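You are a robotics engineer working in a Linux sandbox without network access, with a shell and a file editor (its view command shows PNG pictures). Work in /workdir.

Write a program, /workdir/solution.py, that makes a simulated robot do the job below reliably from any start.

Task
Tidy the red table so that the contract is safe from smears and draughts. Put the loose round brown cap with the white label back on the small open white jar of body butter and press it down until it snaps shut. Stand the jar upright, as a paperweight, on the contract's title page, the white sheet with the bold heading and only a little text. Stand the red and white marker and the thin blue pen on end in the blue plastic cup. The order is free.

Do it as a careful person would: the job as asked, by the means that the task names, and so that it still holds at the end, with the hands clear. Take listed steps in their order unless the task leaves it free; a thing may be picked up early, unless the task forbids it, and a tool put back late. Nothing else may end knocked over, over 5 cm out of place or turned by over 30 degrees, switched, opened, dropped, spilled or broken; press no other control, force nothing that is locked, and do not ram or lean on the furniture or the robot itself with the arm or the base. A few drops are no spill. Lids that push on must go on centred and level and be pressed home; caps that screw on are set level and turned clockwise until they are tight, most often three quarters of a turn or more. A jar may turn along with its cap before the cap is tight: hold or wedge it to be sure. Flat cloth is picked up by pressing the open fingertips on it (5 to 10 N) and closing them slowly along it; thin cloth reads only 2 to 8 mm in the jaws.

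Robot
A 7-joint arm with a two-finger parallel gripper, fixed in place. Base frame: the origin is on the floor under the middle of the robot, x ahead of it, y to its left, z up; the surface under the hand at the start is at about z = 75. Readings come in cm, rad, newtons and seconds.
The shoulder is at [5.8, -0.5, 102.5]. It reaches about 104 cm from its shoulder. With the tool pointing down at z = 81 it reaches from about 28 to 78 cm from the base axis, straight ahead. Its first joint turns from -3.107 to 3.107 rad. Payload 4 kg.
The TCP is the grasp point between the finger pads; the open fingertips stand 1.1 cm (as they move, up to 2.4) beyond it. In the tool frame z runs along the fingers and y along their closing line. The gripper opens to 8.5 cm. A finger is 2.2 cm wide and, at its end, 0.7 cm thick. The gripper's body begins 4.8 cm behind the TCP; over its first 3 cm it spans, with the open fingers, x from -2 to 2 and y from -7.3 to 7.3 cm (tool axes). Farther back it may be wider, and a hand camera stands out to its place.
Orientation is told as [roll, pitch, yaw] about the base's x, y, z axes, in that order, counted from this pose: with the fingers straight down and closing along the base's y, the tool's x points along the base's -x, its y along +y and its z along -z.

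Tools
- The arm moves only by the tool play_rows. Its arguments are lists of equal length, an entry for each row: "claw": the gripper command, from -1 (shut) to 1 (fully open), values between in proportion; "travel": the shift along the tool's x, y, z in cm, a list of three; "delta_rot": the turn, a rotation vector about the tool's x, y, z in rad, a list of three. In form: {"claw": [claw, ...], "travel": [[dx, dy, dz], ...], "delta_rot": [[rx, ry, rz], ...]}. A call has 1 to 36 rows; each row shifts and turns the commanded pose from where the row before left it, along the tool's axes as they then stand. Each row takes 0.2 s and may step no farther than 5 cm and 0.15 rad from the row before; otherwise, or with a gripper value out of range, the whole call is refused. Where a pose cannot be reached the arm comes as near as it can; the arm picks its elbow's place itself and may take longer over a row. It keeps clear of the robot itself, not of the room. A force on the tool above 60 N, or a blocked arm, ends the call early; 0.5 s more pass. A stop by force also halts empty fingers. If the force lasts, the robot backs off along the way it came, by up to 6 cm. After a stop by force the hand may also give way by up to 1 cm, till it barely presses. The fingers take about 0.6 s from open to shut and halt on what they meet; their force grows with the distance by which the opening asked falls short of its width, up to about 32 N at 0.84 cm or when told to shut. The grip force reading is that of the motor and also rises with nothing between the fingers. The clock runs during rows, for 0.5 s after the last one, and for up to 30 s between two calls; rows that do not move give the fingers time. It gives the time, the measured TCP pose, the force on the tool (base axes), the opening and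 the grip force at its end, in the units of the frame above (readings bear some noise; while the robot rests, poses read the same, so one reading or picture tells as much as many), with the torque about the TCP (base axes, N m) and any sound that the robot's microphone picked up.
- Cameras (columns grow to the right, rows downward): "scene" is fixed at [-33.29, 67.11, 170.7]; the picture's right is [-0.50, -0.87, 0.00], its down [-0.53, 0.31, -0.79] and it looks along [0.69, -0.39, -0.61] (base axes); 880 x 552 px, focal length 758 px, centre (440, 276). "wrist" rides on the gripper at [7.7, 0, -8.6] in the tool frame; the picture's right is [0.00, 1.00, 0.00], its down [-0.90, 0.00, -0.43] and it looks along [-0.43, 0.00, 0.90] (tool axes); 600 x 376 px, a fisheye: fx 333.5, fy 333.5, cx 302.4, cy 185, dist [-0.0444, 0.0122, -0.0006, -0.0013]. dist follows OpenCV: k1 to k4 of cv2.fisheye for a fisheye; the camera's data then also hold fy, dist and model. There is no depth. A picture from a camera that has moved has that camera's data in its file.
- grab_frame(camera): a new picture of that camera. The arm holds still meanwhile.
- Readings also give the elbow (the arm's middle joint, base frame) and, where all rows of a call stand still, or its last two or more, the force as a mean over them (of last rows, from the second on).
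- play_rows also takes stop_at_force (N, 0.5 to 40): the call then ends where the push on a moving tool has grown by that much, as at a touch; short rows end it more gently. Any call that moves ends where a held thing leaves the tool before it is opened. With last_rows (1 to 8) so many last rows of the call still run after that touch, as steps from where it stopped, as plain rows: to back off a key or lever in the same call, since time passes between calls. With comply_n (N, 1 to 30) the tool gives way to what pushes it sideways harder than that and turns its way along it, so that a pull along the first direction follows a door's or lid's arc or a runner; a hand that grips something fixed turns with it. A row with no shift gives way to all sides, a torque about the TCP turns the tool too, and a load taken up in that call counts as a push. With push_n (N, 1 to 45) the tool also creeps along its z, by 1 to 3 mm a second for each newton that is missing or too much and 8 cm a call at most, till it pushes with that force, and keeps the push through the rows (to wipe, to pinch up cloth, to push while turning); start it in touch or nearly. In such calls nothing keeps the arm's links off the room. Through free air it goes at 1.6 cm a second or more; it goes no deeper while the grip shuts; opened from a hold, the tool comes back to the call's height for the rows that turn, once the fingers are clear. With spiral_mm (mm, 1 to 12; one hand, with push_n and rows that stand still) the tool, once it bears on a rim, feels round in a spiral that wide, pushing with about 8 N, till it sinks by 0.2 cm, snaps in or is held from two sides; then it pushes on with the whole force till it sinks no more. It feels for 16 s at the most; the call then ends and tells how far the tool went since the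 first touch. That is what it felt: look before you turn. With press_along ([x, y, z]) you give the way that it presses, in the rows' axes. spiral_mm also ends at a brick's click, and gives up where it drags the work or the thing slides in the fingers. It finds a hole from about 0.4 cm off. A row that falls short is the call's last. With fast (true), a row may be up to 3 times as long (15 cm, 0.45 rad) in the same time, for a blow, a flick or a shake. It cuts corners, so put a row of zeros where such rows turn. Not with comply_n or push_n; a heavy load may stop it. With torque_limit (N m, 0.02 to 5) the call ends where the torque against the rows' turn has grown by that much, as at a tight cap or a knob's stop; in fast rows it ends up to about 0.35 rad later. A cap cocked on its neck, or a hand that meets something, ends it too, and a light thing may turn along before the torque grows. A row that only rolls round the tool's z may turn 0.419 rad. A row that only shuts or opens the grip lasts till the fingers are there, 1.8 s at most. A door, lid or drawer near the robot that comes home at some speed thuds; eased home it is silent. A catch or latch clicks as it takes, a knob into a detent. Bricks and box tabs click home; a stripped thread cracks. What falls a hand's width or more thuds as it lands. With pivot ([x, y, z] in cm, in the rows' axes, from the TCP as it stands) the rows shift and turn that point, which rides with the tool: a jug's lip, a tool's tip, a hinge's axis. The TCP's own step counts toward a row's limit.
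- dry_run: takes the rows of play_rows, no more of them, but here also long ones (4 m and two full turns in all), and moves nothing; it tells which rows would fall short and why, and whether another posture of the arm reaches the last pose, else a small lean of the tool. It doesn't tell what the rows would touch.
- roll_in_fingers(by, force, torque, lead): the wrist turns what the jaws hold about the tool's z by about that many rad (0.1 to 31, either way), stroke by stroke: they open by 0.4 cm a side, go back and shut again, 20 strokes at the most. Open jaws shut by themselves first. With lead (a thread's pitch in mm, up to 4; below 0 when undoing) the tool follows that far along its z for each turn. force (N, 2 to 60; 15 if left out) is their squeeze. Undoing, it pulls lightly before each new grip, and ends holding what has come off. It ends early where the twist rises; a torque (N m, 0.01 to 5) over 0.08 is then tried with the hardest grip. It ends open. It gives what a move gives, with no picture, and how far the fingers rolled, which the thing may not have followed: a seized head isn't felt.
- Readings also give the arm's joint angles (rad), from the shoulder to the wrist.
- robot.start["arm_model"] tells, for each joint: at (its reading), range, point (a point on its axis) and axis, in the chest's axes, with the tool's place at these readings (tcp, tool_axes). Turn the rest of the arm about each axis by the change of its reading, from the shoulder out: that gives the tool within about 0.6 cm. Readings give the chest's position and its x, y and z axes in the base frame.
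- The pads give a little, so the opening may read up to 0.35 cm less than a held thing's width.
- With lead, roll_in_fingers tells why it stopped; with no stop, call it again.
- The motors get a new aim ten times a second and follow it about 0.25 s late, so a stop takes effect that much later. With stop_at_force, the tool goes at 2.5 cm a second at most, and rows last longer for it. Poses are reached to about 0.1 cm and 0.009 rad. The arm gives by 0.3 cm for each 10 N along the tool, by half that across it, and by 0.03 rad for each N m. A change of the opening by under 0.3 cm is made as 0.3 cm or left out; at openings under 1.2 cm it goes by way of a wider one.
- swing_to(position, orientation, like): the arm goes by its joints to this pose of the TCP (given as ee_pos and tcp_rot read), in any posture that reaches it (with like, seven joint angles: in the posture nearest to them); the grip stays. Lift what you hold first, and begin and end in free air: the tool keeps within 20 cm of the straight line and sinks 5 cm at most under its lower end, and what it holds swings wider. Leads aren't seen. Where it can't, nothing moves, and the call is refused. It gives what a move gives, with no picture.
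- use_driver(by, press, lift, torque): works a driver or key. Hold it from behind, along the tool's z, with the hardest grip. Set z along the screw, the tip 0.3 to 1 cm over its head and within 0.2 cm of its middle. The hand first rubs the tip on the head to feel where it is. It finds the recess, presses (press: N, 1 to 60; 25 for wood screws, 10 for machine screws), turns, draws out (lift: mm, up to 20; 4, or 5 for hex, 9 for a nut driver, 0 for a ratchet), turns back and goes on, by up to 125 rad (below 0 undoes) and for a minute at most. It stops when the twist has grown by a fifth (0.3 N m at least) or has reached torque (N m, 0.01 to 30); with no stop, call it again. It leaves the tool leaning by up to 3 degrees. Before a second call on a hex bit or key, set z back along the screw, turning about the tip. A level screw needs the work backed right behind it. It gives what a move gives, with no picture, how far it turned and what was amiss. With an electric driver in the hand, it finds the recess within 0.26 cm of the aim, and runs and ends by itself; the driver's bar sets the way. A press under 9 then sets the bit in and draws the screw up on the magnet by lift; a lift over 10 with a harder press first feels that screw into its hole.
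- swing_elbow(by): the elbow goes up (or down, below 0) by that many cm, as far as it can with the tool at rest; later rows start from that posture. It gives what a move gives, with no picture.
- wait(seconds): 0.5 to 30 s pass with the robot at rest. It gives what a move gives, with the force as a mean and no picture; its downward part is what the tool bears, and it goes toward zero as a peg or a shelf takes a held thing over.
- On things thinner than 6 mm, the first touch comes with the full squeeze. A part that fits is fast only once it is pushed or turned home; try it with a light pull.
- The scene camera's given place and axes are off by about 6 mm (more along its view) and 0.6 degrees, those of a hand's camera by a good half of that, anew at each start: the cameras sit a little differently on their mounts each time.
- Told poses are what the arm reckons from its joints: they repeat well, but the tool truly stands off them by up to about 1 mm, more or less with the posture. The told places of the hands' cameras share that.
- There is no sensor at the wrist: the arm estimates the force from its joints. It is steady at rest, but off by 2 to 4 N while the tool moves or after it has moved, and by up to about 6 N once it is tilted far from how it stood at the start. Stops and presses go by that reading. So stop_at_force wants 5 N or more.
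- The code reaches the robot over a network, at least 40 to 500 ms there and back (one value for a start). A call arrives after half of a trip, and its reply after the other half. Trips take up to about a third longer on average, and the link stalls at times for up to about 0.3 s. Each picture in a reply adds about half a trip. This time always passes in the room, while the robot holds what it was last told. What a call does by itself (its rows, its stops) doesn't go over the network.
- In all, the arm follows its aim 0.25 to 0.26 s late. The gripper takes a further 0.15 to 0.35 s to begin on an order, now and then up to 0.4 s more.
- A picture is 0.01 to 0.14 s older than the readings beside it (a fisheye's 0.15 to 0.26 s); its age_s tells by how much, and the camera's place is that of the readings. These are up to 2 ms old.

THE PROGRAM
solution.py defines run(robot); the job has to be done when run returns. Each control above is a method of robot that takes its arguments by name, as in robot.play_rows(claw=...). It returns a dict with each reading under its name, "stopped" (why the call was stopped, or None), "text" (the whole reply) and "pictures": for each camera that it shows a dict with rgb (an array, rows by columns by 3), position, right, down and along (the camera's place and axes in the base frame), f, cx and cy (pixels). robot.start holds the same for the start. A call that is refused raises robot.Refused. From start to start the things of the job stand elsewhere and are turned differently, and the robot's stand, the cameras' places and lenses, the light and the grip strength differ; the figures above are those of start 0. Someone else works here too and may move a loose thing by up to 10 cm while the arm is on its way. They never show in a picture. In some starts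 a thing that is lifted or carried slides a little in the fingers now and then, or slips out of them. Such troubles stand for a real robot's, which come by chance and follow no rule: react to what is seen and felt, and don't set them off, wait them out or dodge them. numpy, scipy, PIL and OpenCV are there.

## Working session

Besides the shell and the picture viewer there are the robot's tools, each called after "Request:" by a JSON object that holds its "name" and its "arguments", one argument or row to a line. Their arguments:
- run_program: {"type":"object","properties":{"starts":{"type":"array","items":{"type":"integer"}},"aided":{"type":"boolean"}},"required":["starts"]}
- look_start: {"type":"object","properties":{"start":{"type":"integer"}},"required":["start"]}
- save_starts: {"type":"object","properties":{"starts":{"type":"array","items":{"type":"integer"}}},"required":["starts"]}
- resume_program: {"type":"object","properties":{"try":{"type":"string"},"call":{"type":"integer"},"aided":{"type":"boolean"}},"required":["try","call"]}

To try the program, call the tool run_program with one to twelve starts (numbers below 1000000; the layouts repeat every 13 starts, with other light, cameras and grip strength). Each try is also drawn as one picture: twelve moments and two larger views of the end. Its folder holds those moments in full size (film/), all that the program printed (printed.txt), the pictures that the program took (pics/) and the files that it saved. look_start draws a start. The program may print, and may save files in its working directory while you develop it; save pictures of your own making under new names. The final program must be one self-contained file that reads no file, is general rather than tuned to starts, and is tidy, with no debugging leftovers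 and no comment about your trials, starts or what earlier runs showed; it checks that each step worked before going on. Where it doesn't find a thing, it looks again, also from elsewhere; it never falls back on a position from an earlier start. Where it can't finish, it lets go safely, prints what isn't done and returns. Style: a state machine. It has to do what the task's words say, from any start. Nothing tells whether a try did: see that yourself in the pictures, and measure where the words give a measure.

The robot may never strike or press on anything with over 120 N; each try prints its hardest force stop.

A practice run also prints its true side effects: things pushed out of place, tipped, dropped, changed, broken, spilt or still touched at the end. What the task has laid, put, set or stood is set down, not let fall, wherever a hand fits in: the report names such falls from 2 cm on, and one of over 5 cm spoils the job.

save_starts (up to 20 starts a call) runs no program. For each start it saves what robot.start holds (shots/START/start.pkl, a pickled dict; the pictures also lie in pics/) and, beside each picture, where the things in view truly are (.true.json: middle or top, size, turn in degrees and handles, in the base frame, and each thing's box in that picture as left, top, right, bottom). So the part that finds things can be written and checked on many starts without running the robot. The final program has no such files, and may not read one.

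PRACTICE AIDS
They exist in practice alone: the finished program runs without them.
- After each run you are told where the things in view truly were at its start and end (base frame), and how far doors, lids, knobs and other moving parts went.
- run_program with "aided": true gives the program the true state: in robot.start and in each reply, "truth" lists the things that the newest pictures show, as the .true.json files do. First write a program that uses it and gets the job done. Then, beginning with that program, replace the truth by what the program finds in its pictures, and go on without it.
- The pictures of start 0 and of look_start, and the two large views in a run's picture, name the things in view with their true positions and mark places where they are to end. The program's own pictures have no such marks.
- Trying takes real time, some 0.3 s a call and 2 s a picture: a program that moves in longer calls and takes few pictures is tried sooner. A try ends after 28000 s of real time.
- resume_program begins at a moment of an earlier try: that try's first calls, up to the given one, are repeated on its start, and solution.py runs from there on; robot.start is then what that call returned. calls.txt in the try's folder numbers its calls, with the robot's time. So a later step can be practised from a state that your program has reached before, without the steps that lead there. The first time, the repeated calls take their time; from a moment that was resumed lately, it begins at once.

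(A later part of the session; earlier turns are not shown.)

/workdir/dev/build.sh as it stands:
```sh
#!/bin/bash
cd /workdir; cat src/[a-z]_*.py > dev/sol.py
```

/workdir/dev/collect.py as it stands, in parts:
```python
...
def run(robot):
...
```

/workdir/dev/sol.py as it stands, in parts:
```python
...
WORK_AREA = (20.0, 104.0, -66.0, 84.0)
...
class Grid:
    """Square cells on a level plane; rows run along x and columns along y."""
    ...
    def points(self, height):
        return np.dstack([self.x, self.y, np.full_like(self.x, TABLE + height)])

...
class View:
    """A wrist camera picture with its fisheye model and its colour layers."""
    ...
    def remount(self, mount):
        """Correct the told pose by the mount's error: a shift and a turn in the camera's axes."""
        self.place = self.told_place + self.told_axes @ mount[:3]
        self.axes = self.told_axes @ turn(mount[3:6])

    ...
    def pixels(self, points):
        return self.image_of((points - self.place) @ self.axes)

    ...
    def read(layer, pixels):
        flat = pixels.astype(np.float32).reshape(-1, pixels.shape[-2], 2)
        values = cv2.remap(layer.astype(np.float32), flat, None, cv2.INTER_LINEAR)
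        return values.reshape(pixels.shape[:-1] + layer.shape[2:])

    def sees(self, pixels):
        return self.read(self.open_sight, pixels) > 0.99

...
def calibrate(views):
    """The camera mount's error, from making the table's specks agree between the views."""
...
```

Request:
{"name": "run_program", "arguments": {
  "starts": [106,107,108,109,110,111,112,113,114,115,116],
  "aided": true
}}

```text
start 106: the program ran to its end; ended at 91 s after 42 calls; force stops 0; side effects: none; picture: runs/011_start106/film.png
truly, at the start (base frame, cm): body butter jar middle [58.8, 6.7, 77.5], turned -154.0 degrees; title contract sheet middle [65.2, 48.5, 75.1], its own corners [[62.9, 30.5, 75.1], [81.4, 40.3, 75.1], [67.5, 66.5, 75.1], [49.0, 56.7, 75.0]], 100% lying open; marker pen middle [75.6, -6.0, 75.9], turned -99.0 degrees; cup blue top [82.1, 17.4, 75.9], turned -6.0 degrees; pen middle [56.0, -41.5, 75.4], turned 37.0 degrees; plain toilet roll middle [74.0, -36.0, 79.9], turned 0.0 degrees; jar cap middle [52.0, -6.0, 75.5], turned 0.0 degrees; plain toilet roll middle [75.0, -24.0, 79.9], turned -150.0 degrees
truly, at the end (base frame, cm): body butter jar middle [58.8, 6.7, 77.5], turned -154.0 degrees; title contract sheet middle [65.2, 48.5, 75.1], its own corners [[62.9, 30.5, 75.1], [81.4, 40.3, 75.1], [67.5, 66.5, 75.1], [49.0, 56.7, 75.0]], 100% lying open; marker pen middle [75.6, -6.0, 75.9], turned -99.0 degrees; cup blue top [82.1, 17.4, 75.9], turned -6.0 degrees; pen middle [56.0, -41.5, 75.4], turned 37.0 degrees; middle contract sheet middle [65.6, 48.7, 75.1], its own corners [[62.0, 30.9, 75.1], [81.2, 39.4, 75.1], [69.2, 66.5, 75.0], [50.0, 58.0, 75.0]], 100% lying open; last contract sheet middle [66.2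, 49.0, 75.0], its own corners [[65.5, 30.8, 75.0], [83.1, 42.3, 75.0], [66.9, 67.2, 75.0], [49.3, 55.7, 75.0]], 100% lying open; mirror middle [50.8, 31.8, 76.1], turned 22.0 degrees; rucksack middle [88.5, 75.6, 96.7], turned 4.0 degrees; plastic cup middle [82.1, 17.4, 78.8], turned -6.0 degrees; tissue strip middle [92.0, 26.5, 75.0], its own corners [[77.2, 21.1, 75.0], [107.2, 22.1, 75.0], [106.8, 31.9, 75.0], [76.8, 30.9, 75.0]], 100% lying open
truly, parts that move: roll wrapper turntable turns from 0 (shut) to 360 (open) degrees: 0 at the start, 0 to 0 on the way, 0 at the end
clock 90.3

start 107: the program ran to its end; ended at 105 s after 46 calls; force stops 0; side effects: none; picture: runs/011_start107/film.png
truly, at the start (base frame, cm): body butter jar middle [40.0, 11.9, 77.5], turned 136.0 degrees; title contract sheet middle [60.2, 48.5, 75.1], its own corners [[57.9, 30.5, 75.1], [76.4, 40.3, 75.1], [62.5, 66.5, 75.1], [44.0, 56.7, 75.0]], 100% lying open; marker pen middle [61.3, -6.5, 75.9], turned 1.0 degrees; pen middle [53.5, -40.1, 75.4], turned -9.0 degrees; jar cap middle [47.0, -6.0, 75.5], turned 0.0 degrees; plastic cup middle [61.9, 3.3, 78.8], turned -150.0 degrees; plain toilet roll middle [70.0, -24.0, 79.9], turned -150.0 degrees; plain toilet roll middle [69.0, -36.0, 79.9], turned 0.0 degrees
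truly, at the end (base frame, cm): body butter jar middle [40.0, 11.9, 77.5], turned 136.0 degrees; title contract sheet middle [60.2, 48.5, 75.1], its own corners [[57.9, 30.5, 75.1], [76.4, 40.3, 75.1], [62.5, 66.5, 75.1], [44.0, 56.7, 75.0]], 100% lying open; marker pen middle [61.3, -6.5, 75.9], turned 1.0 degrees; pen middle [53.5, -40.1, 75.4], turned -9.0 degrees; middle contract sheet middle [60.6, 48.7, 75.1], its own corners [[57.0, 30.9, 75.1], [76.2, 39.4, 75.1], [64.2, 66.5, 75.0], [45.0, 58.0, 75.0]], 100% lying open; last contract sheet middle [61.2, 49.0, 75.0], its own corners [[60.5, 30.8, 75.0], [78.1, 42.3, 75.0], [61.9, 67.2, 75.0], [44.3, 55.7, 75.0]], 100% lying open; mirror middle [45.8, 31.8, 76.1], turned 22.0 degrees; rucksack middle [83.5, 75.6, 96.7], turned 4.0 degrees; tissue strip middle [87.0, 26.5, 75.0], its own corners [[72.2, 21.1, 75.0], [102.2, 22.1, 75.0], [101.8, 31.9, 75.0], [71.8, 30.9, 75.0]], 100% lying open
truly, parts that move: roll wrapper turntable turns from 0 (shut) to 360 (open) degrees: 0 at the start, 0 to 0 on the way, 0 at the end
clock 104.6

start 108: the program ran to its end; ended at 75 s after 42 calls; force stops 0; side effects: none; picture: runs/011_start108/film.png
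truly, at the start (base frame, cm): body butter jar middle [66.6, 22.7, 77.5], turned 86.0 degrees; title contract sheet middle [60.2, 58.5, 75.1], its own corners [[57.9, 40.5, 75.1], [76.4, 50.3, 75.1], [62.5, 76.5, 75.1], [44.0, 66.7, 75.0]], 100% lying open; marker pen middle [68.3, 10.0, 75.9], turned -76.0 degrees; pen middle [41.2, -17.2, 75.4], turned -68.0 degrees; jar cap middle [47.0, 4.0, 75.5], turned 0.0 degrees; plastic cup middle [57.5, 8.6, 78.8], turned -72.0 degrees; mirror middle [45.8, 41.8, 76.1], turned 22.0 degrees
truly, at the end (base frame, cm): body butter jar middle [66.6, 22.7, 77.5], turned 86.0 degrees; title contract sheet middle [60.2, 58.5, 75.1], its own corners [[57.9, 40.5, 75.1], [76.4, 50.3, 75.1], [62.5, 76.5, 75.1], [44.0, 66.7, 75.0]], 100% lying open; marker pen middle [68.3, 10.0, 75.9], turned -76.0 degrees; cup blue top [57.5, 8.6, 75.9], turned -72.0 degrees; pen middle [41.2, -17.2, 75.4], turned -68.0 degrees; middle contract sheet middle [60.6, 58.7, 75.1], its own corners [[57.0, 40.9, 75.1], [76.2, 49.4, 75.1], [64.2, 76.5, 75.0], [45.0, 68.0, 75.0]], 100% lying open; last contract sheet middle [61.2, 59.0, 75.0], its own corners [[60.5, 40.8, 75.0], [78.1, 52.3, 75.0], [61.9, 77.2, 75.0], [44.3, 65.7, 75.0]], 100% lying open; mirror middle [45.8, 41.8, 76.1], turned 22.0 degrees; rucksack middle [83.5, 85.6, 96.7], turned 4.0 degrees; tissue strip middle [87.0, 36.5, 75.0], its own corners [[72.2, 31.1, 75.0], [102.2, 32.1, 75.0], [101.8, 41.9, 75.0], [71.8, 40.9, 75.0]], 100% lying open
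truly, parts that move: roll wrapper turntable turns from 0 (shut) to 360 (open) degrees: 0 at the start, 0 to 0 on the way, 0 at the end; roll wrapper crank turns from 0 (shut) to 360 (open) degrees: 0 at the start, 0 to 0 on the way, 0 at the end
clock 75.2

start 109: the program ran to its end; ended at 92 s after 44 calls; force stops 0; side effects: none; picture: runs/011_start109/film.png
truly, at the start (base frame, cm): body butter jar middle [59.5, -1.0, 77.5], turned 111.0 degrees; title contract sheet middle [55.2, 53.5, 75.1], its own corners [[52.9, 35.5, 75.1], [71.4, 45.3, 75.1], [57.5, 71.5, 75.1], [39.0, 61.7, 75.0]], 100% lying open; marker pen middle [74.7, -7.6, 75.9], turned 4.0 degrees; cup blue top [60.8, 20.0, 75.9], turned 75.0 degrees; pen middle [44.7, -37.0, 75.4], turned -84.0 degrees; plain toilet roll middle [65.0, -19.0, 79.9], turned -150.0 degrees; plain toilet roll middle [64.0, -31.0, 79.9], turned 0.0 degrees; jar cap middle [42.0, -1.0, 75.5], turned 0.0 degrees; plain toilet roll middle [77.0, -19.5, 79.9], turned -80.0 degrees; plain toilet roll middle [76.0, -32.0, 79.9], turned 70.0 degrees; wrapped toilet roll middle [78.0, 5.0, 79.9], turned -15.0 degrees; plastic cup middle [60.8, 20.0, 78.8], turned 75.0 degrees; plain toilet roll middle [90.0, -19.0, 79.9], turned -10.0 degrees; wrapped toilet roll middle [90.0, -5.0, 79.9], turned -90.0 degrees; plain toilet roll middle [89.0, -31.0, 79.9], turned 140.0 degrees
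truly, at the end (base frame, cm): body butter jar middle [59.5, -1.0, 77.5], turned 111.0 degrees; title contract sheet middle [55.2, 53.5, 75.1], its own corners [[52.9, 35.5, 75.1], [71.4, 45.3, 75.1], [57.5, 71.5, 75.1], [39.0, 61.7, 75.0]], 100% lying open; marker pen middle [74.7, -7.6, 75.9], turned 4.0 degrees; middle contract sheet middle [55.6, 53.7, 75.1], its own corners [[52.0, 35.9, 75.1], [71.2, 44.4, 75.1], [59.2, 71.5, 75.0], [40.0, 63.0, 75.0]], 100% lying open; last contract sheet middle [56.2, 54.0, 75.0], its own corners [[55.5, 35.8, 75.0], [73.1, 47.3, 75.0], [56.9, 72.2, 75.0], [39.3, 60.7, 75.0]], 100% lying open; mirror middle [40.8, 36.8, 76.1], turned 22.0 degrees; plastic cup middle [60.8, 20.0, 78.8], turned 75.0 degrees; rucksack middle [78.5, 80.6, 96.7], turned 4.0 degrees; tissue strip middle [82.0, 31.5, 75.0], its own corners [[67.2, 26.1, 75.0], [97.2, 27.1, 75.0], [96.8, 36.9, 75.0], [66.8, 35.9, 75.0]], 100% lying open
truly, parts that move: roll wrapper turntable turns from 0 (shut) to 360 (open) degrees: 0 at the start, 0 to 0 on the way, 0 at the end
clock 91.4

start 110: the program ran to its end; ended at 97 s after 47 calls; force stops 0; side effects: none; picture: runs/011_start110/film.png
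truly, at the start (base frame, cm): body butter jar middle [52.4, -5.1, 77.5], turned 14.0 degrees; title contract sheet middle [55.2, 53.5, 75.1], its own corners [[52.9, 35.5, 75.1], [71.4, 45.3, 75.1], [57.5, 71.5, 75.1], [39.0, 61.7, 75.0]], 100% lying open; marker pen middle [58.4, 5.1, 75.9], turned -145.0 degrees; cup blue top [71.1, 25.7, 75.9], turned 27.0 degrees; pen middle [50.4, -35.5, 75.4], turned -44.0 degrees; jar cap middle [42.0, -1.0, 75.5], turned 0.0 degrees; plain toilet roll middle [65.0, -19.0, 79.9], turned -150.0 degrees; plain toilet roll middle [64.0, -31.0, 79.9], turned 0.0 degrees; wrapped toilet roll middle [78.0, 5.0, 79.9], turned -15.0 degrees; plain toilet roll middle [77.0, -19.5, 79.9], turned -80.0 degrees
truly, at the end (base frame, cm): body butter jar middle [52.4, -5.1, 77.5], turned 14.0 degrees; title contract sheet middle [55.2, 53.5, 75.1], its own corners [[52.9, 35.5, 75.1], [71.4, 45.3, 75.1], [57.5, 71.5, 75.1], [39.0, 61.7, 75.0]], 100% lying open; marker pen middle [58.4, 5.1, 75.9], turned -145.0 degrees; cup blue top [71.1, 25.7, 75.9], turned 27.0 degrees; pen middle [50.4, -35.5, 75.4], turned -44.0 degrees; middle contract sheet middle [55.6, 53.7, 75.1], its own corners [[52.0, 35.9, 75.1], [71.2, 44.4, 75.1], [59.2, 71.5, 75.0], [40.0, 63.0, 75.0]], 100% lying open; last contract sheet middle [56.2, 54.0, 75.0], its own corners [[55.5, 35.8, 75.0], [73.1, 47.3, 75.0], [56.9, 72.2, 75.0], [39.3, 60.7, 75.0]], 100% lying open; mirror middle [40.8, 36.8, 76.1], turned 22.0 degrees; plastic cup middle [71.1, 25.7, 78.8], turned 27.0 degrees; rucksack middle [78.5, 80.6, 96.7], turned 4.0 degrees; tissue strip middle [82.0, 31.5, 75.0], its own corners [[67.2, 26.1, 75.0], [97.2, 27.1, 75.0], [96.8, 36.9, 75.0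], [66.8, 35.9, 75.0]], 100% lying open
truly, parts that move: roll wrapper turntable turns from 0 (shut) to 360 (open) degrees: 0 at the start, 0 to 0 on the way, 0 at the end; roll wrapper crank turns from 0 (shut) to 360 (open) degrees: 0 at the start, 0 to 0 on the way, 0 at the end
clock 96.5

start 111: the program ran to its end; ended at 96 s after 43 calls; force stops 0; side effects: none; picture: runs/011_start111/film.png
truly, at the start (base frame, cm): body butter jar middle [49.9, 6.2, 77.5], turned -132.0 degrees; title contract sheet middle [55.2, 48.5, 75.1], its own corners [[52.9, 30.5, 75.1], [71.4, 40.3, 75.1], [57.5, 66.5, 75.1], [39.0, 56.7, 75.0]], 100% lying open; marker pen middle [62.9, -6.8, 75.9], turned 54.0 degrees; cup blue top [76.3, 19.2, 75.9], turned -49.0 degrees; pen middle [34.9, -28.7, 75.4], turned 18.0 degrees; jar cap middle [42.0, -6.0, 75.5], turned 0.0 degrees; plain toilet roll middle [65.0, -24.0, 79.9], turned -150.0 degrees; wrapped toilet roll middle [78.0, 0.0, 79.9], turned -15.0 degrees; mirror middle [40.8, 31.8, 76.1], turned 22.0 degrees
truly, at the end (base frame, cm): body butter jar middle [49.9, 6.2, 77.5], turned -132.0 degrees; title contract sheet middle [55.2, 48.5, 75.1], its own corners [[52.9, 30.5, 75.1], [71.4, 40.3, 75.1], [57.5, 66.5, 75.1], [39.0, 56.7, 75.0]], 100% lying open; marker pen middle [62.9, -6.8, 75.9], turned 54.0 degrees; cup blue top [76.3, 19.2, 75.9], turned -49.0 degrees; pen middle [34.9, -28.7, 75.4], turned 18.0 degrees; middle contract sheet middle [55.6, 48.7, 75.1], its own corners [[52.0, 30.9, 75.1], [71.2, 39.4, 75.1], [59.2, 66.5, 75.0], [40.0, 58.0, 75.0]], 100% lying open; last contract sheet middle [56.2, 49.0, 75.0], its own corners [[55.5, 30.8, 75.0], [73.1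, 42.3, 75.0], [56.9, 67.2, 75.0], [39.3, 55.7, 75.0]], 100% lying open; mirror middle [40.8, 31.8, 76.1], turned 22.0 degrees; rucksack middle [78.5, 75.6, 96.7], turned 4.0 degrees; plastic cup middle [76.3, 19.2, 78.8], turned -49.0 degrees; tissue strip middle [82.0, 26.5, 75.0], its own corners [[67.2, 21.1, 75.0], [97.2, 22.1, 75.0], [96.8, 31.9, 75.0], [66.8, 30.9, 75.0]], 100% lying open
truly, parts that move: roll wrapper turntable turns from 0 (shut) to 360 (open) degrees: 0 at the start, 0 to 0 on the way, 0 at the end
clock 94.8

start 112: the program ran to its end; ended at 80 s after 43 calls; force stops 0; side effects: none; picture: runs/011_start112/film.png
truly, at the start (base frame, cm): body butter jar middle [56.7, 17.9, 77.5], turned -70.0 degrees; title contract sheet middle [60.2, 53.5, 75.1], its own corners [[57.9, 35.5, 75.1], [76.4, 45.3, 75.1], [62.5, 71.5, 75.1], [44.0, 61.7, 75.0]], 100% lying open; marker pen middle [62.4, 4.9, 75.9], turned -18.0 degrees; cup blue top [69.8, 30.9, 75.9], turned 99.0 degrees; pen middle [47.8, -38.3, 75.4], turned -41.0 degrees; mirror middle [45.8, 36.8, 76.1], turned 22.0 degrees
truly, at the end (base frame, cm): body butter jar middle [56.7, 17.9, 77.5], turned -70.0 degrees; title contract sheet middle [60.2, 53.5, 75.1], its own corners [[57.9, 35.5, 75.1], [76.4, 45.3, 75.1], [62.5, 71.5, 75.1], [44.0, 61.7, 75.0]], 100% lying open; marker pen middle [62.4, 4.9, 75.9], turned -18.0 degrees; cup blue top [69.8, 30.9, 75.9], turned 99.0 degrees; pen middle [47.8, -38.3, 75.4], turned -41.0 degrees; middle contract sheet middle [60.6, 53.7, 75.1], its own corners [[57.0, 35.9, 75.1], [76.2, 44.4, 75.1], [64.2, 71.5, 75.0], [45.0, 63.0, 75.0]], 100% lying open; last contract sheet middle [61.2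, 54.0, 75.0], its own corners [[60.5, 35.8, 75.0], [78.1, 47.3, 75.0], [61.9, 72.2, 75.0], [44.3, 60.7, 75.0]], 100% lying open; mirror middle [45.8, 36.8, 76.1], turned 22.0 degrees; plastic cup middle [69.8, 30.9, 78.8], turned 99.0 degrees; rucksack middle [83.5, 80.6, 96.7], turned 4.0 degrees; tissue strip middle [87.0, 31.5, 75.0], its own corners [[72.2, 26.1, 75.0], [102.2, 27.1, 75.0], [101.8, 36.9, 75.0], [71.8, 35.9, 75.0]], 100% lying open
truly, parts that move: roll wrapper turntable turns from 0 (shut) to 360 (open) degrees: 0 at the start, 0 to 0 on the way, 0 at the end
clock 79.9

start 113: the program ran to its end; ended at 77 s after 42 calls; force stops 0; side effects: none; picture: runs/011_start113/film.png
truly, at the start (base frame, cm): body butter jar middle [49.1, 13.5, 77.5], turned -35.0 degrees; title contract sheet middle [60.2, 53.5, 75.1], its own corners [[57.9, 35.5, 75.1], [76.4, 45.3, 75.1], [62.5, 71.5, 75.1], [44.0, 61.7, 75.0]], 100% lying open; marker pen middle [70.5, -1.3, 75.9], turned -110.0 degrees; cup blue top [67.7, 15.5, 75.9], turned -12.0 degrees; pen middle [60.0, -37.8, 75.4], turned -102.0 degrees; jar cap middle [47.0, -1.0, 75.5], turned 0.0 degrees; plastic cup middle [67.7, 15.5, 78.8], turned -12.0 degrees; plain toilet roll middle [70.0, -19.0, 79.9], turned -150.0 degrees; wrapped toilet roll middle [83.0, 5.0, 79.9], turned -15.0 degrees; mirror middle [45.8, 36.8, 76.1], turned 22.0 degrees
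truly, at the end (base frame, cm): body butter jar middle [49.1, 13.5, 77.5], turned -35.0 degrees; title contract sheet middle [60.2, 53.5, 75.1], its own corners [[57.9, 35.5, 75.1], [76.4, 45.3, 75.1], [62.5, 71.5, 75.1], [44.0, 61.7, 75.0]], 100% lying open; marker pen middle [70.5, -1.3, 75.9], turned -110.0 degrees; cup blue top [67.7, 15.5, 75.9], turned -12.0 degrees; pen middle [60.0, -37.8, 75.4], turned -102.0 degrees; middle contract sheet middle [60.6, 53.7, 75.1], its own corners [[57.0, 35.9, 75.1], [76.2, 44.4, 75.1], [64.2, 71.5, 75.0], [45.0, 63.0, 75.0]], 100% lying open; last contract sheet middle [61.2, 54.0, 75.0], its own corners [[60.5, 35.8, 75.0], [78.1, 47.3, 75.0], [61.9, 72.2, 75.0], [44.3, 60.7, 75.0]], 100% lying open; mirror middle [45.8, 36.8, 76.1], turned 22.0 degrees; rucksack middle [83.5, 80.6, 96.7], turned 4.0 degrees; tissue strip middle [87.0, 31.5, 75.0], its own corners [[72.2, 26.1, 75.0], [102.2, 27.1, 75.0], [101.8, 36.9, 75.0], [71.8, 35.9, 75.0]], 100% lying open; plastic cup middle [67.7, 15.5, 78.8], turned -12.0 degrees
truly, parts that move: roll wrapper turntable turns from 0 (shut) to 360 (open) degrees: 0 at the start, 0 to 0 on the way, 0 at the end; roll wrapper crank turns from 0 (shut) to 360 (open) degrees: 0 at the start, 0 to 0 on the way, 0 at the end
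clock 76.6

start 114: the program ran to its end; ended at 121 s after 51 calls; force stops 0; side effects: none; picture: runs/011_start114/film.png
truly, at the start (base frame, cm): body butter jar middle [34.8, 22.4, 77.5], turned -60.0 degrees; title contract sheet middle [55.2, 58.5, 75.1], its own corners [[52.9, 40.5, 75.1], [71.4, 50.3, 75.1], [57.5, 76.5, 75.1], [39.0, 66.7, 75.0]], 100% lying open; marker pen middle [61.5, 10.3, 75.9], turned 167.0 degrees; cup blue top [55.8, 19.5, 75.9], turned 155.0 degrees; pen middle [45.8, -31.5, 75.4], turned -113.0 degrees; mirror middle [40.8, 41.8, 76.1], turned 22.0 degrees
truly, at the end (base frame, cm): body butter jar middle [34.8, 22.4, 77.5], turned -60.0 degrees; title contract sheet middle [55.2, 58.5, 75.1], its own corners [[52.9, 40.5, 75.1], [71.4, 50.3, 75.1], [57.5, 76.5, 75.1], [39.0, 66.7, 75.0]], 100% lying open; marker pen middle [61.5, 10.3, 75.9], turned 167.0 degrees; cup blue top [55.8, 19.5, 75.9], turned 155.0 degrees; pen middle [45.8, -31.5, 75.4], turned -113.0 degrees; middle contract sheet middle [55.6, 58.7, 75.1], its own corners [[52.0, 40.9, 75.1], [71.2, 49.4, 75.1], [59.2, 76.5, 75.0], [40.0, 68.0, 75.0]], 100% lying open; last contract sheet middle [56.2, 59.0, 75.0], its own corners [[55.5, 40.8, 75.0], [73.1, 52.3, 75.0], [56.9, 77.2, 75.0], [39.3, 65.7, 75.0]], 100% lying open; mirror middle [40.8, 41.8, 76.1], turned 22.0 degrees; rucksack middle [78.5, 85.6, 96.7], turned 4.0 degrees; tissue strip middle [82.0, 36.5, 75.0], its own corners [[67.2, 31.1, 75.0], [97.2, 32.1, 75.0], [96.8, 41.9, 75.0], [66.8, 40.9, 75.0]], 100% lying open; plastic cup middle [55.8, 19.5, 78.8], turned 155.0 degrees
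truly, parts that move: roll wrapper turntable turns from 0 (shut) to 360 (open) degrees: 0 at the start, 0 to 0 on the way, 0 at the end; roll wrapper crank turns from 0 (shut) to 360 (open) degrees: 0 at the start, 0 to 0 on the way, 0 at the end
clock 119.8

start 115: the program ran to its end; ended at 80 s after 44 calls; force stops 0; side effects: none; picture: runs/011_start115/film.png
truly, at the start (base frame, cm): body butter jar middle [68.9, 14.6, 77.5], turned -45.0 degrees; title contract sheet middle [65.2, 53.5, 75.1], its own corners [[62.9, 35.5, 75.1], [81.4, 45.3, 75.1], [67.5, 71.5, 75.1], [49.0, 61.7, 75.0]], 100% lying open; marker pen middle [80.3, -8.3, 75.9], turned 7.0 degrees; cup blue top [85.5, 24.3, 75.9], turned -130.0 degrees; pen middle [51.3, -32.7, 75.4], turned -83.0 degrees; jar cap middle [52.0, -1.0, 75.5], turned 0.0 degrees; plain toilet roll middle [75.0, -19.0, 79.9], turned -150.0 degrees
truly, at the end (base frame, cm): body butter jar middle [68.9, 14.6, 77.5], turned -45.0 degrees; title contract sheet middle [65.2, 53.5, 75.1], its own corners [[62.9, 35.5, 75.1], [81.4, 45.3, 75.1], [67.5, 71.5, 75.1], [49.0, 61.7, 75.0]], 100% lying open; marker pen middle [80.3, -8.3, 75.9], turned 7.0 degrees; cup blue top [85.5, 24.3, 75.9], turned -130.0 degrees; pen middle [51.3, -32.7, 75.4], turned -83.0 degrees; middle contract sheet middle [65.6, 53.7, 75.1], its own corners [[62.0, 35.9, 75.1], [81.2, 44.4, 75.1], [69.2, 71.5, 75.0], [50.0, 63.0, 75.0]], 100% lying open; last contract sheet middle [66.2, 54.0, 75.0], its own corners [[65.5, 35.8, 75.0], [83.1, 47.3, 75.0], [66.9, 72.2, 75.0], [49.3, 60.7, 75.0]], 100% lying open; mirror middle [50.8, 36.8, 76.1], turned 22.0 degrees; rucksack middle [88.5, 80.6,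 96.7], turned 4.0 degrees; plastic cup middle [85.5, 24.3, 78.8], turned -130.0 degrees; tissue strip middle [92.0, 31.5, 75.0], its own corners [[77.2, 26.1, 75.0], [107.2, 27.1, 75.0], [106.8, 36.9, 75.0], [76.8, 35.9, 75.0]], 100% lying open
truly, parts that move: roll wrapper turntable turns from 0 (shut) to 360 (open) degrees: 0 at the start, 0 to 0 on the way, 0 at the end
clock 79.7

start 116: the program ran to its end; ended at 90 s after 47 calls; force stops 0; side effects: none; picture: runs/011_start116/film.png
truly, at the start (base frame, cm): body butter jar middle [32.0, 3.0, 77.5], turned -6.0 degrees; title contract sheet middle [55.2, 53.5, 75.1], its own corners [[52.9, 35.5, 75.1], [71.4, 45.3, 75.1], [57.5, 71.5, 75.1], [39.0, 61.7, 75.0]], 100% lying open; marker pen middle [60.2, 0.4, 75.9], turned 97.0 degrees; cup blue top [58.2, 26.4, 75.9], turned 129.0 degrees; pen middle [35.7, -19.3, 75.4], turned -90.0 degrees; mirror middle [40.8, 36.8, 76.1], turned 22.0 degrees; plastic cup middle [58.2, 26.4, 78.8], turned 129.0 degrees; middle contract sheet middle [55.6, 53.7, 75.1], its own corners [[52.0, 35.9, 75.1], [71.2, 44.4, 75.1], [59.2, 71.5, 75.0], [40.0, 63.0, 75.0]], 100% lying open; last contract sheet middle [56.2, 54.0, 75.0], its own corners [[55.5, 35.8, 75.0], [73.1, 47.3, 75.0], [56.9, 72.2, 75.0], [39.3, 60.7, 75.0]], 100% lying open
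truly, at the end (base frame, cm): body butter jar middle [32.0, 3.0, 77.5], turned -6.0 degrees; title contract sheet middle [55.2, 53.5, 75.1], its own corners [[52.9, 35.5, 75.1], [71.4, 45.3, 75.1], [57.5, 71.5, 75.1], [39.0, 61.7, 75.0]], 100% lying open; marker pen middle [60.2, 0.4, 75.9], turned 97.0 degrees; pen middle [35.7, -19.3, 75.4], turned -90.0 degrees; middle contract sheet middle [55.6, 53.7, 75.1], its own corners [[52.0, 35.9, 75.1], [71.2, 44.4, 75.1], [59.2, 71.5, 75.0], [40.0, 63.0, 75.0]], 100% lying open; last contract sheet middle [56.2, 54.0, 75.0], its own corners [[55.5, 35.8, 75.0], [73.1, 47.3, 75.0], [56.9, 72.2, 75.0], [39.3, 60.7, 75.0]], 100% lying open; mirror middle [40.8, 36.8, 76.1], turned 22.0 degrees; plastic cup middle [58.2, 26.4, 78.8], turned 129.0 degrees; rucksack middle [78.5, 80.6, 96.7], turned 4.0 degrees; tissue strip middle [82.0, 31.5, 75.0], its own corners [[67.2, 26.1, 75.0], [97.2, 27.1, 75.0], [96.8, 36.9, 75.0], [66.8, 35.9, 75.0]], 100% lying open
truly, parts that move: roll wrapper turntable turns from 0 (shut) to 360 (open) degrees: 0 at the start, 0 to 0 on the way, 0 at the end
clock 89.6
```

```bash
cd /workdir; grep -c refused runs/01[01]_*/printed.txt | tr '\n' ' '; cat > dev/data.py <<'E'
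import sys, pickle, glob, numpy as np, cv2, subprocess, time
from PIL import Image
sys.path.insert(0,'/workdir/dev')
subprocess.run(['bash','/workdir/dev/build.sh'])
from sol import *
import sol
np.set_printoptions(precision=2,suppress=True,linewidth=160)
RUNS=sorted(glob.glob('/workdir/runs/01[01]_start*'),key=lambda s:s[-3:])
try: MOUNTS=pickle.load(open('/workdir/dev/mounts.pkl','rb'))
except Exception: MOUNTS={}
def load(d):
    L=pickle.load(open(d+'/log.pkl','rb')); m=MOUNTS.get(d,np.zeros(6))
    for e in L: e['v']=View(e['pic'],e['w'],m)
    return L, L[-1]['truth']
def tagged(L,*t): return [e['v'] for e in L if e['tag'] in t]
def save(ims,cols,name='m',scale=1):
    ims=[np.clip(i,0,255).astype(np.uint8) for i in ims]; ims=[np.dstack([i]*3) if i.ndim==2 else i for i in ims]
    if scale!=1: ims=[cv2.resize(i,None,fx=scale,fy=scale,interpolation=cv2.INTER_AREA if scale<1 else cv2.INTER_CUBIC) for i in ims]
    while len(ims)%cols: ims.append(ims[0]*0)
    Image.fromarray(np.vstack([np.hstack(ims[i:i+cols]) for i in range(0,len(ims),cols)])).save(f'/workdir/pics/{name}.png')
E
cat > /tmp/t.py <<'E'
from data import *
ims=[]
for d in RUNS:
    L,T=load(d); t=time.time(); m=calibrate(tagged(L,'survey','cal')); MOUNTS[d]=m
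    m2=calibrate([e['v'] for e in L])
    print(d[-3:],m[:3],m[3:]*1000,m2[:3]-m[:3],round(time.time()-t,1))
    V=tagged(L,'survey')
    for v in V: v.remount(m)
    g=Grid(WORK_AREA,0.3); P=g.points(0.5)
    S=[]
    for v in V:
        px=v.pixels(P); a=v.read(v.rgb,px); a[~v.sees(px)]=np.nan; S.append(a)
    ims.append(np.nan_to_num(np.nanmedian(S,0))[::-1,::-1])
pickle.dump(MOUNTS,open('/workdir/dev/mounts.pkl','wb'))
save(ims[:12],3)
E
cd dev; python3 -W ignore /tmp/t.py 2>&1 || PYTHONPATH=/workdir/dev python3 -W ignore /tmp/t.py
```

```text
runs/010_start104/printed.txt:0 runs/010_start105/printed.txt:0 runs/011_start106/printed.txt:0 runs/011_start107/printed.txt:0 runs/011_start108/printed.txt:0 runs/011_start109/printed.txt:0 runs/011_start110/printed.txt:0 runs/011_start111/printed.txt:0 runs/011_start112/printed.txt:0 runs/011_start113/printed.txt:0 runs/011_start114/printed.txt:0 runs/011_start115/printed.txt:0 runs/011_start116/printed.txt:0 Traceback (most recent call last):
  File "/tmp/t.py", line 1, in <module>
    from data import *
ModuleNotFoundError: No module named 'data'Traceback (most recent call last):
  File "/tmp/t.py", line 1, in <module>
    from data import *
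  File "/workdir/dev/data.py", line 1, in <module>
    import sys, pickle, glob, numpy as np, cv2, subprocess, time
ModuleNotFoundError: No module named 'cv2'
```

View /workdir/pics/m.png

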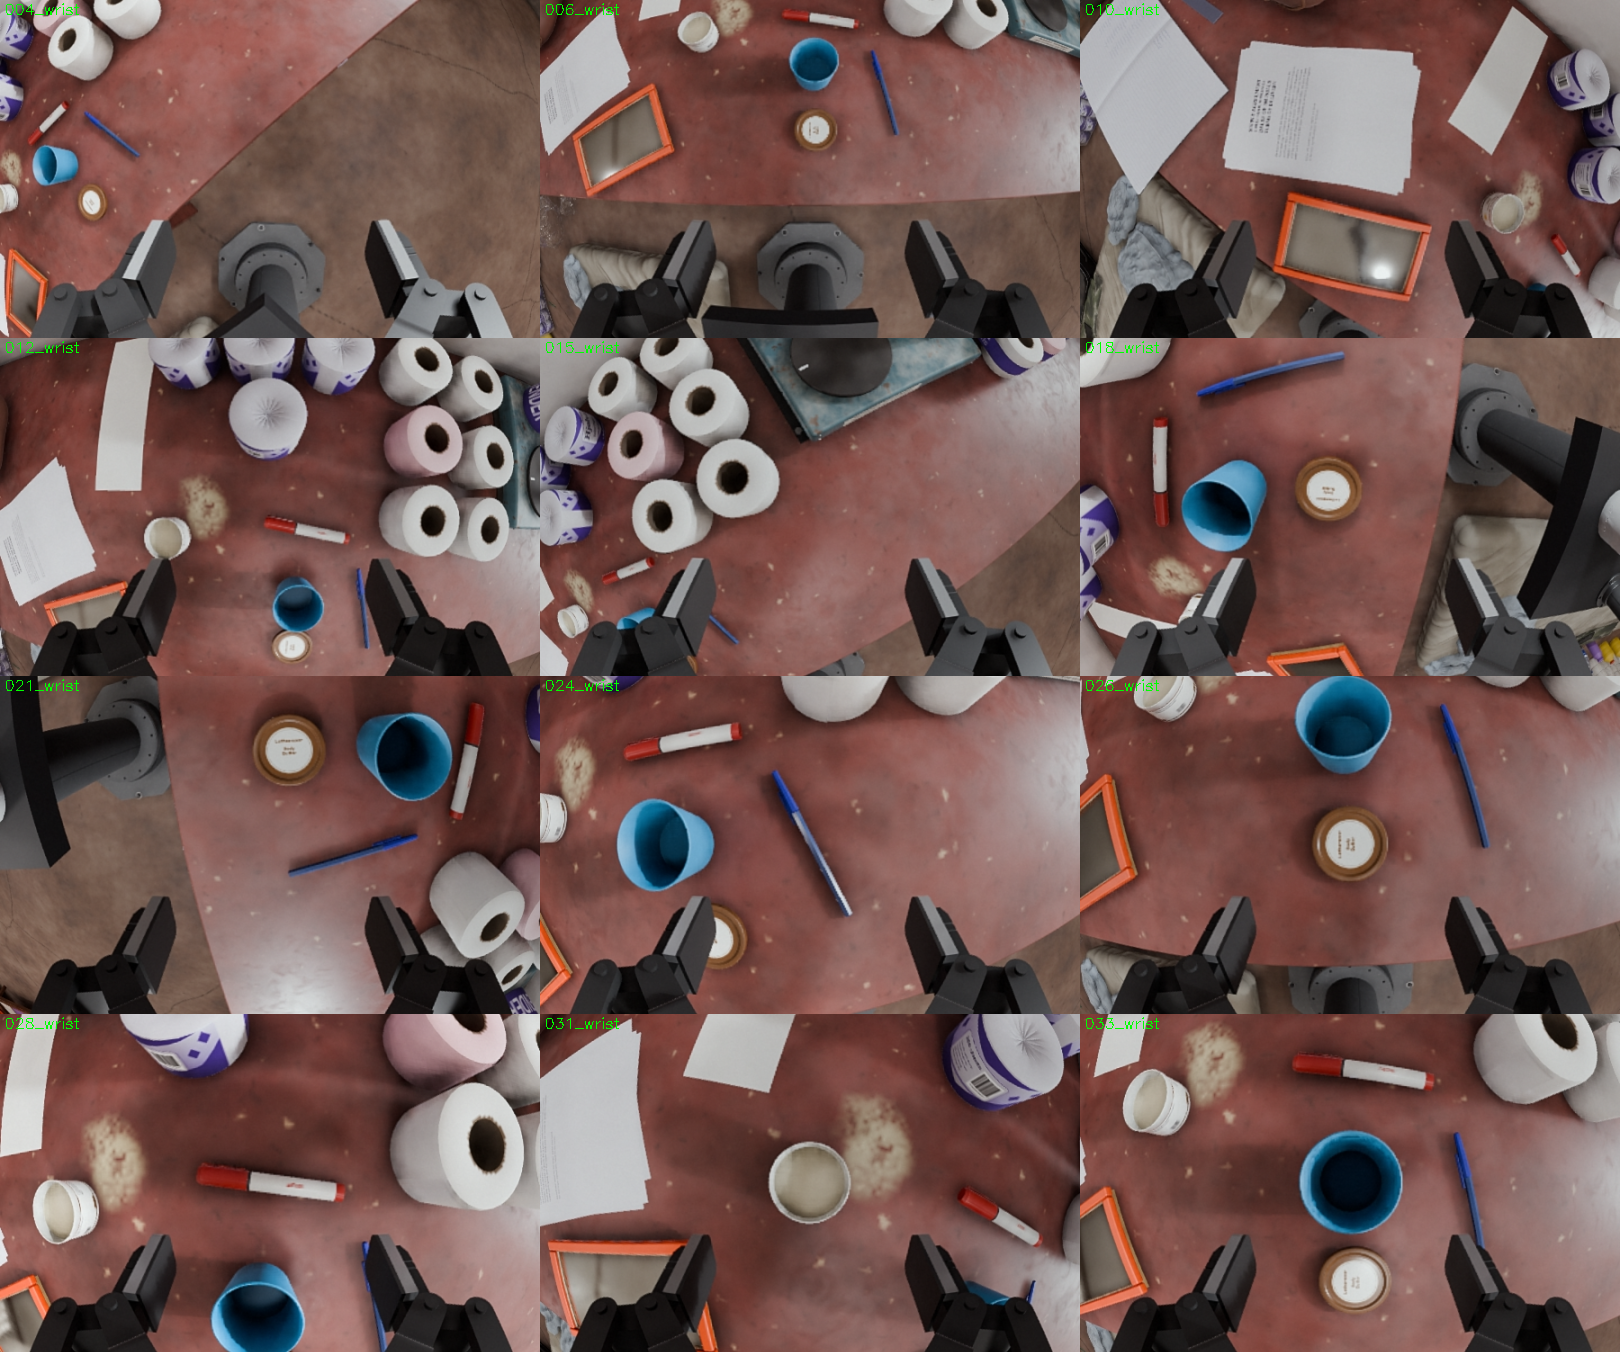

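```bash
cd /workdir/dev; cp /tmp/t.py t.py; python3 -W ignore t.py
```

```text
104 [-0.42  0.16 -0.77] [ 4.91 10.07 -0.51] [ 0.05  0.01 -0.12] 2.5
105 [-0.04  0.13 -0.18] [ 5.65 -2.95 -7.79] [ 0.01 -0.04  0.  ] 2.3
106 [ 0.09  0.4  -0.05] [-4.15  1.02 -2.59] [-0.02 -0.    0.01] 2.1
107 [-0.31  0.09 -0.69] [-1.03 -0.06 -4.54] [-0.02 -0.01 -0.01] 2.1
108 [ 0.05 -0.22  0.35] [-3.63  0.77  4.17] [ 0.01  0.03 -0.05] 1.8
109 [ 0.03  0.21 -0.06] [3.82 6.94 7.16] [ 0.01 -0.04  0.  ] 2.2
110 [-0.12  0.07  0.09] [-1.78  0.34 -2.03] [-0.04 -0.03 -0.01] 2.2
111 [ 0.22  0.14 -0.3 ] [-3.16  4.14  4.49] [0.   0.01 0.01] 3.0
112 [-0.07 -0.08 -0.63] [1.16 3.42 0.66] [-0.01 -0.05 -0.  ] 3.2
113 [ 0.25  0.08 -0.07] [ 0.74 -2.72 -4.78] [ 0.   -0.01 -0.03] 1.8
114 [-0.22  0.32 -0.5 ] [ 6.32  2.53 -3.3 ] [-0.01 -0.02  0.01] 2.8
115 [-0.06  0.2   0.03] [ 3.38 -1.61 -4.88] [-0.01 -0.04  0.03] 2.2
116 [ 0.47 -0.16  0.51] [-1.07  1.44 -2.72] [0.   0.01 0.03] 2.1
```

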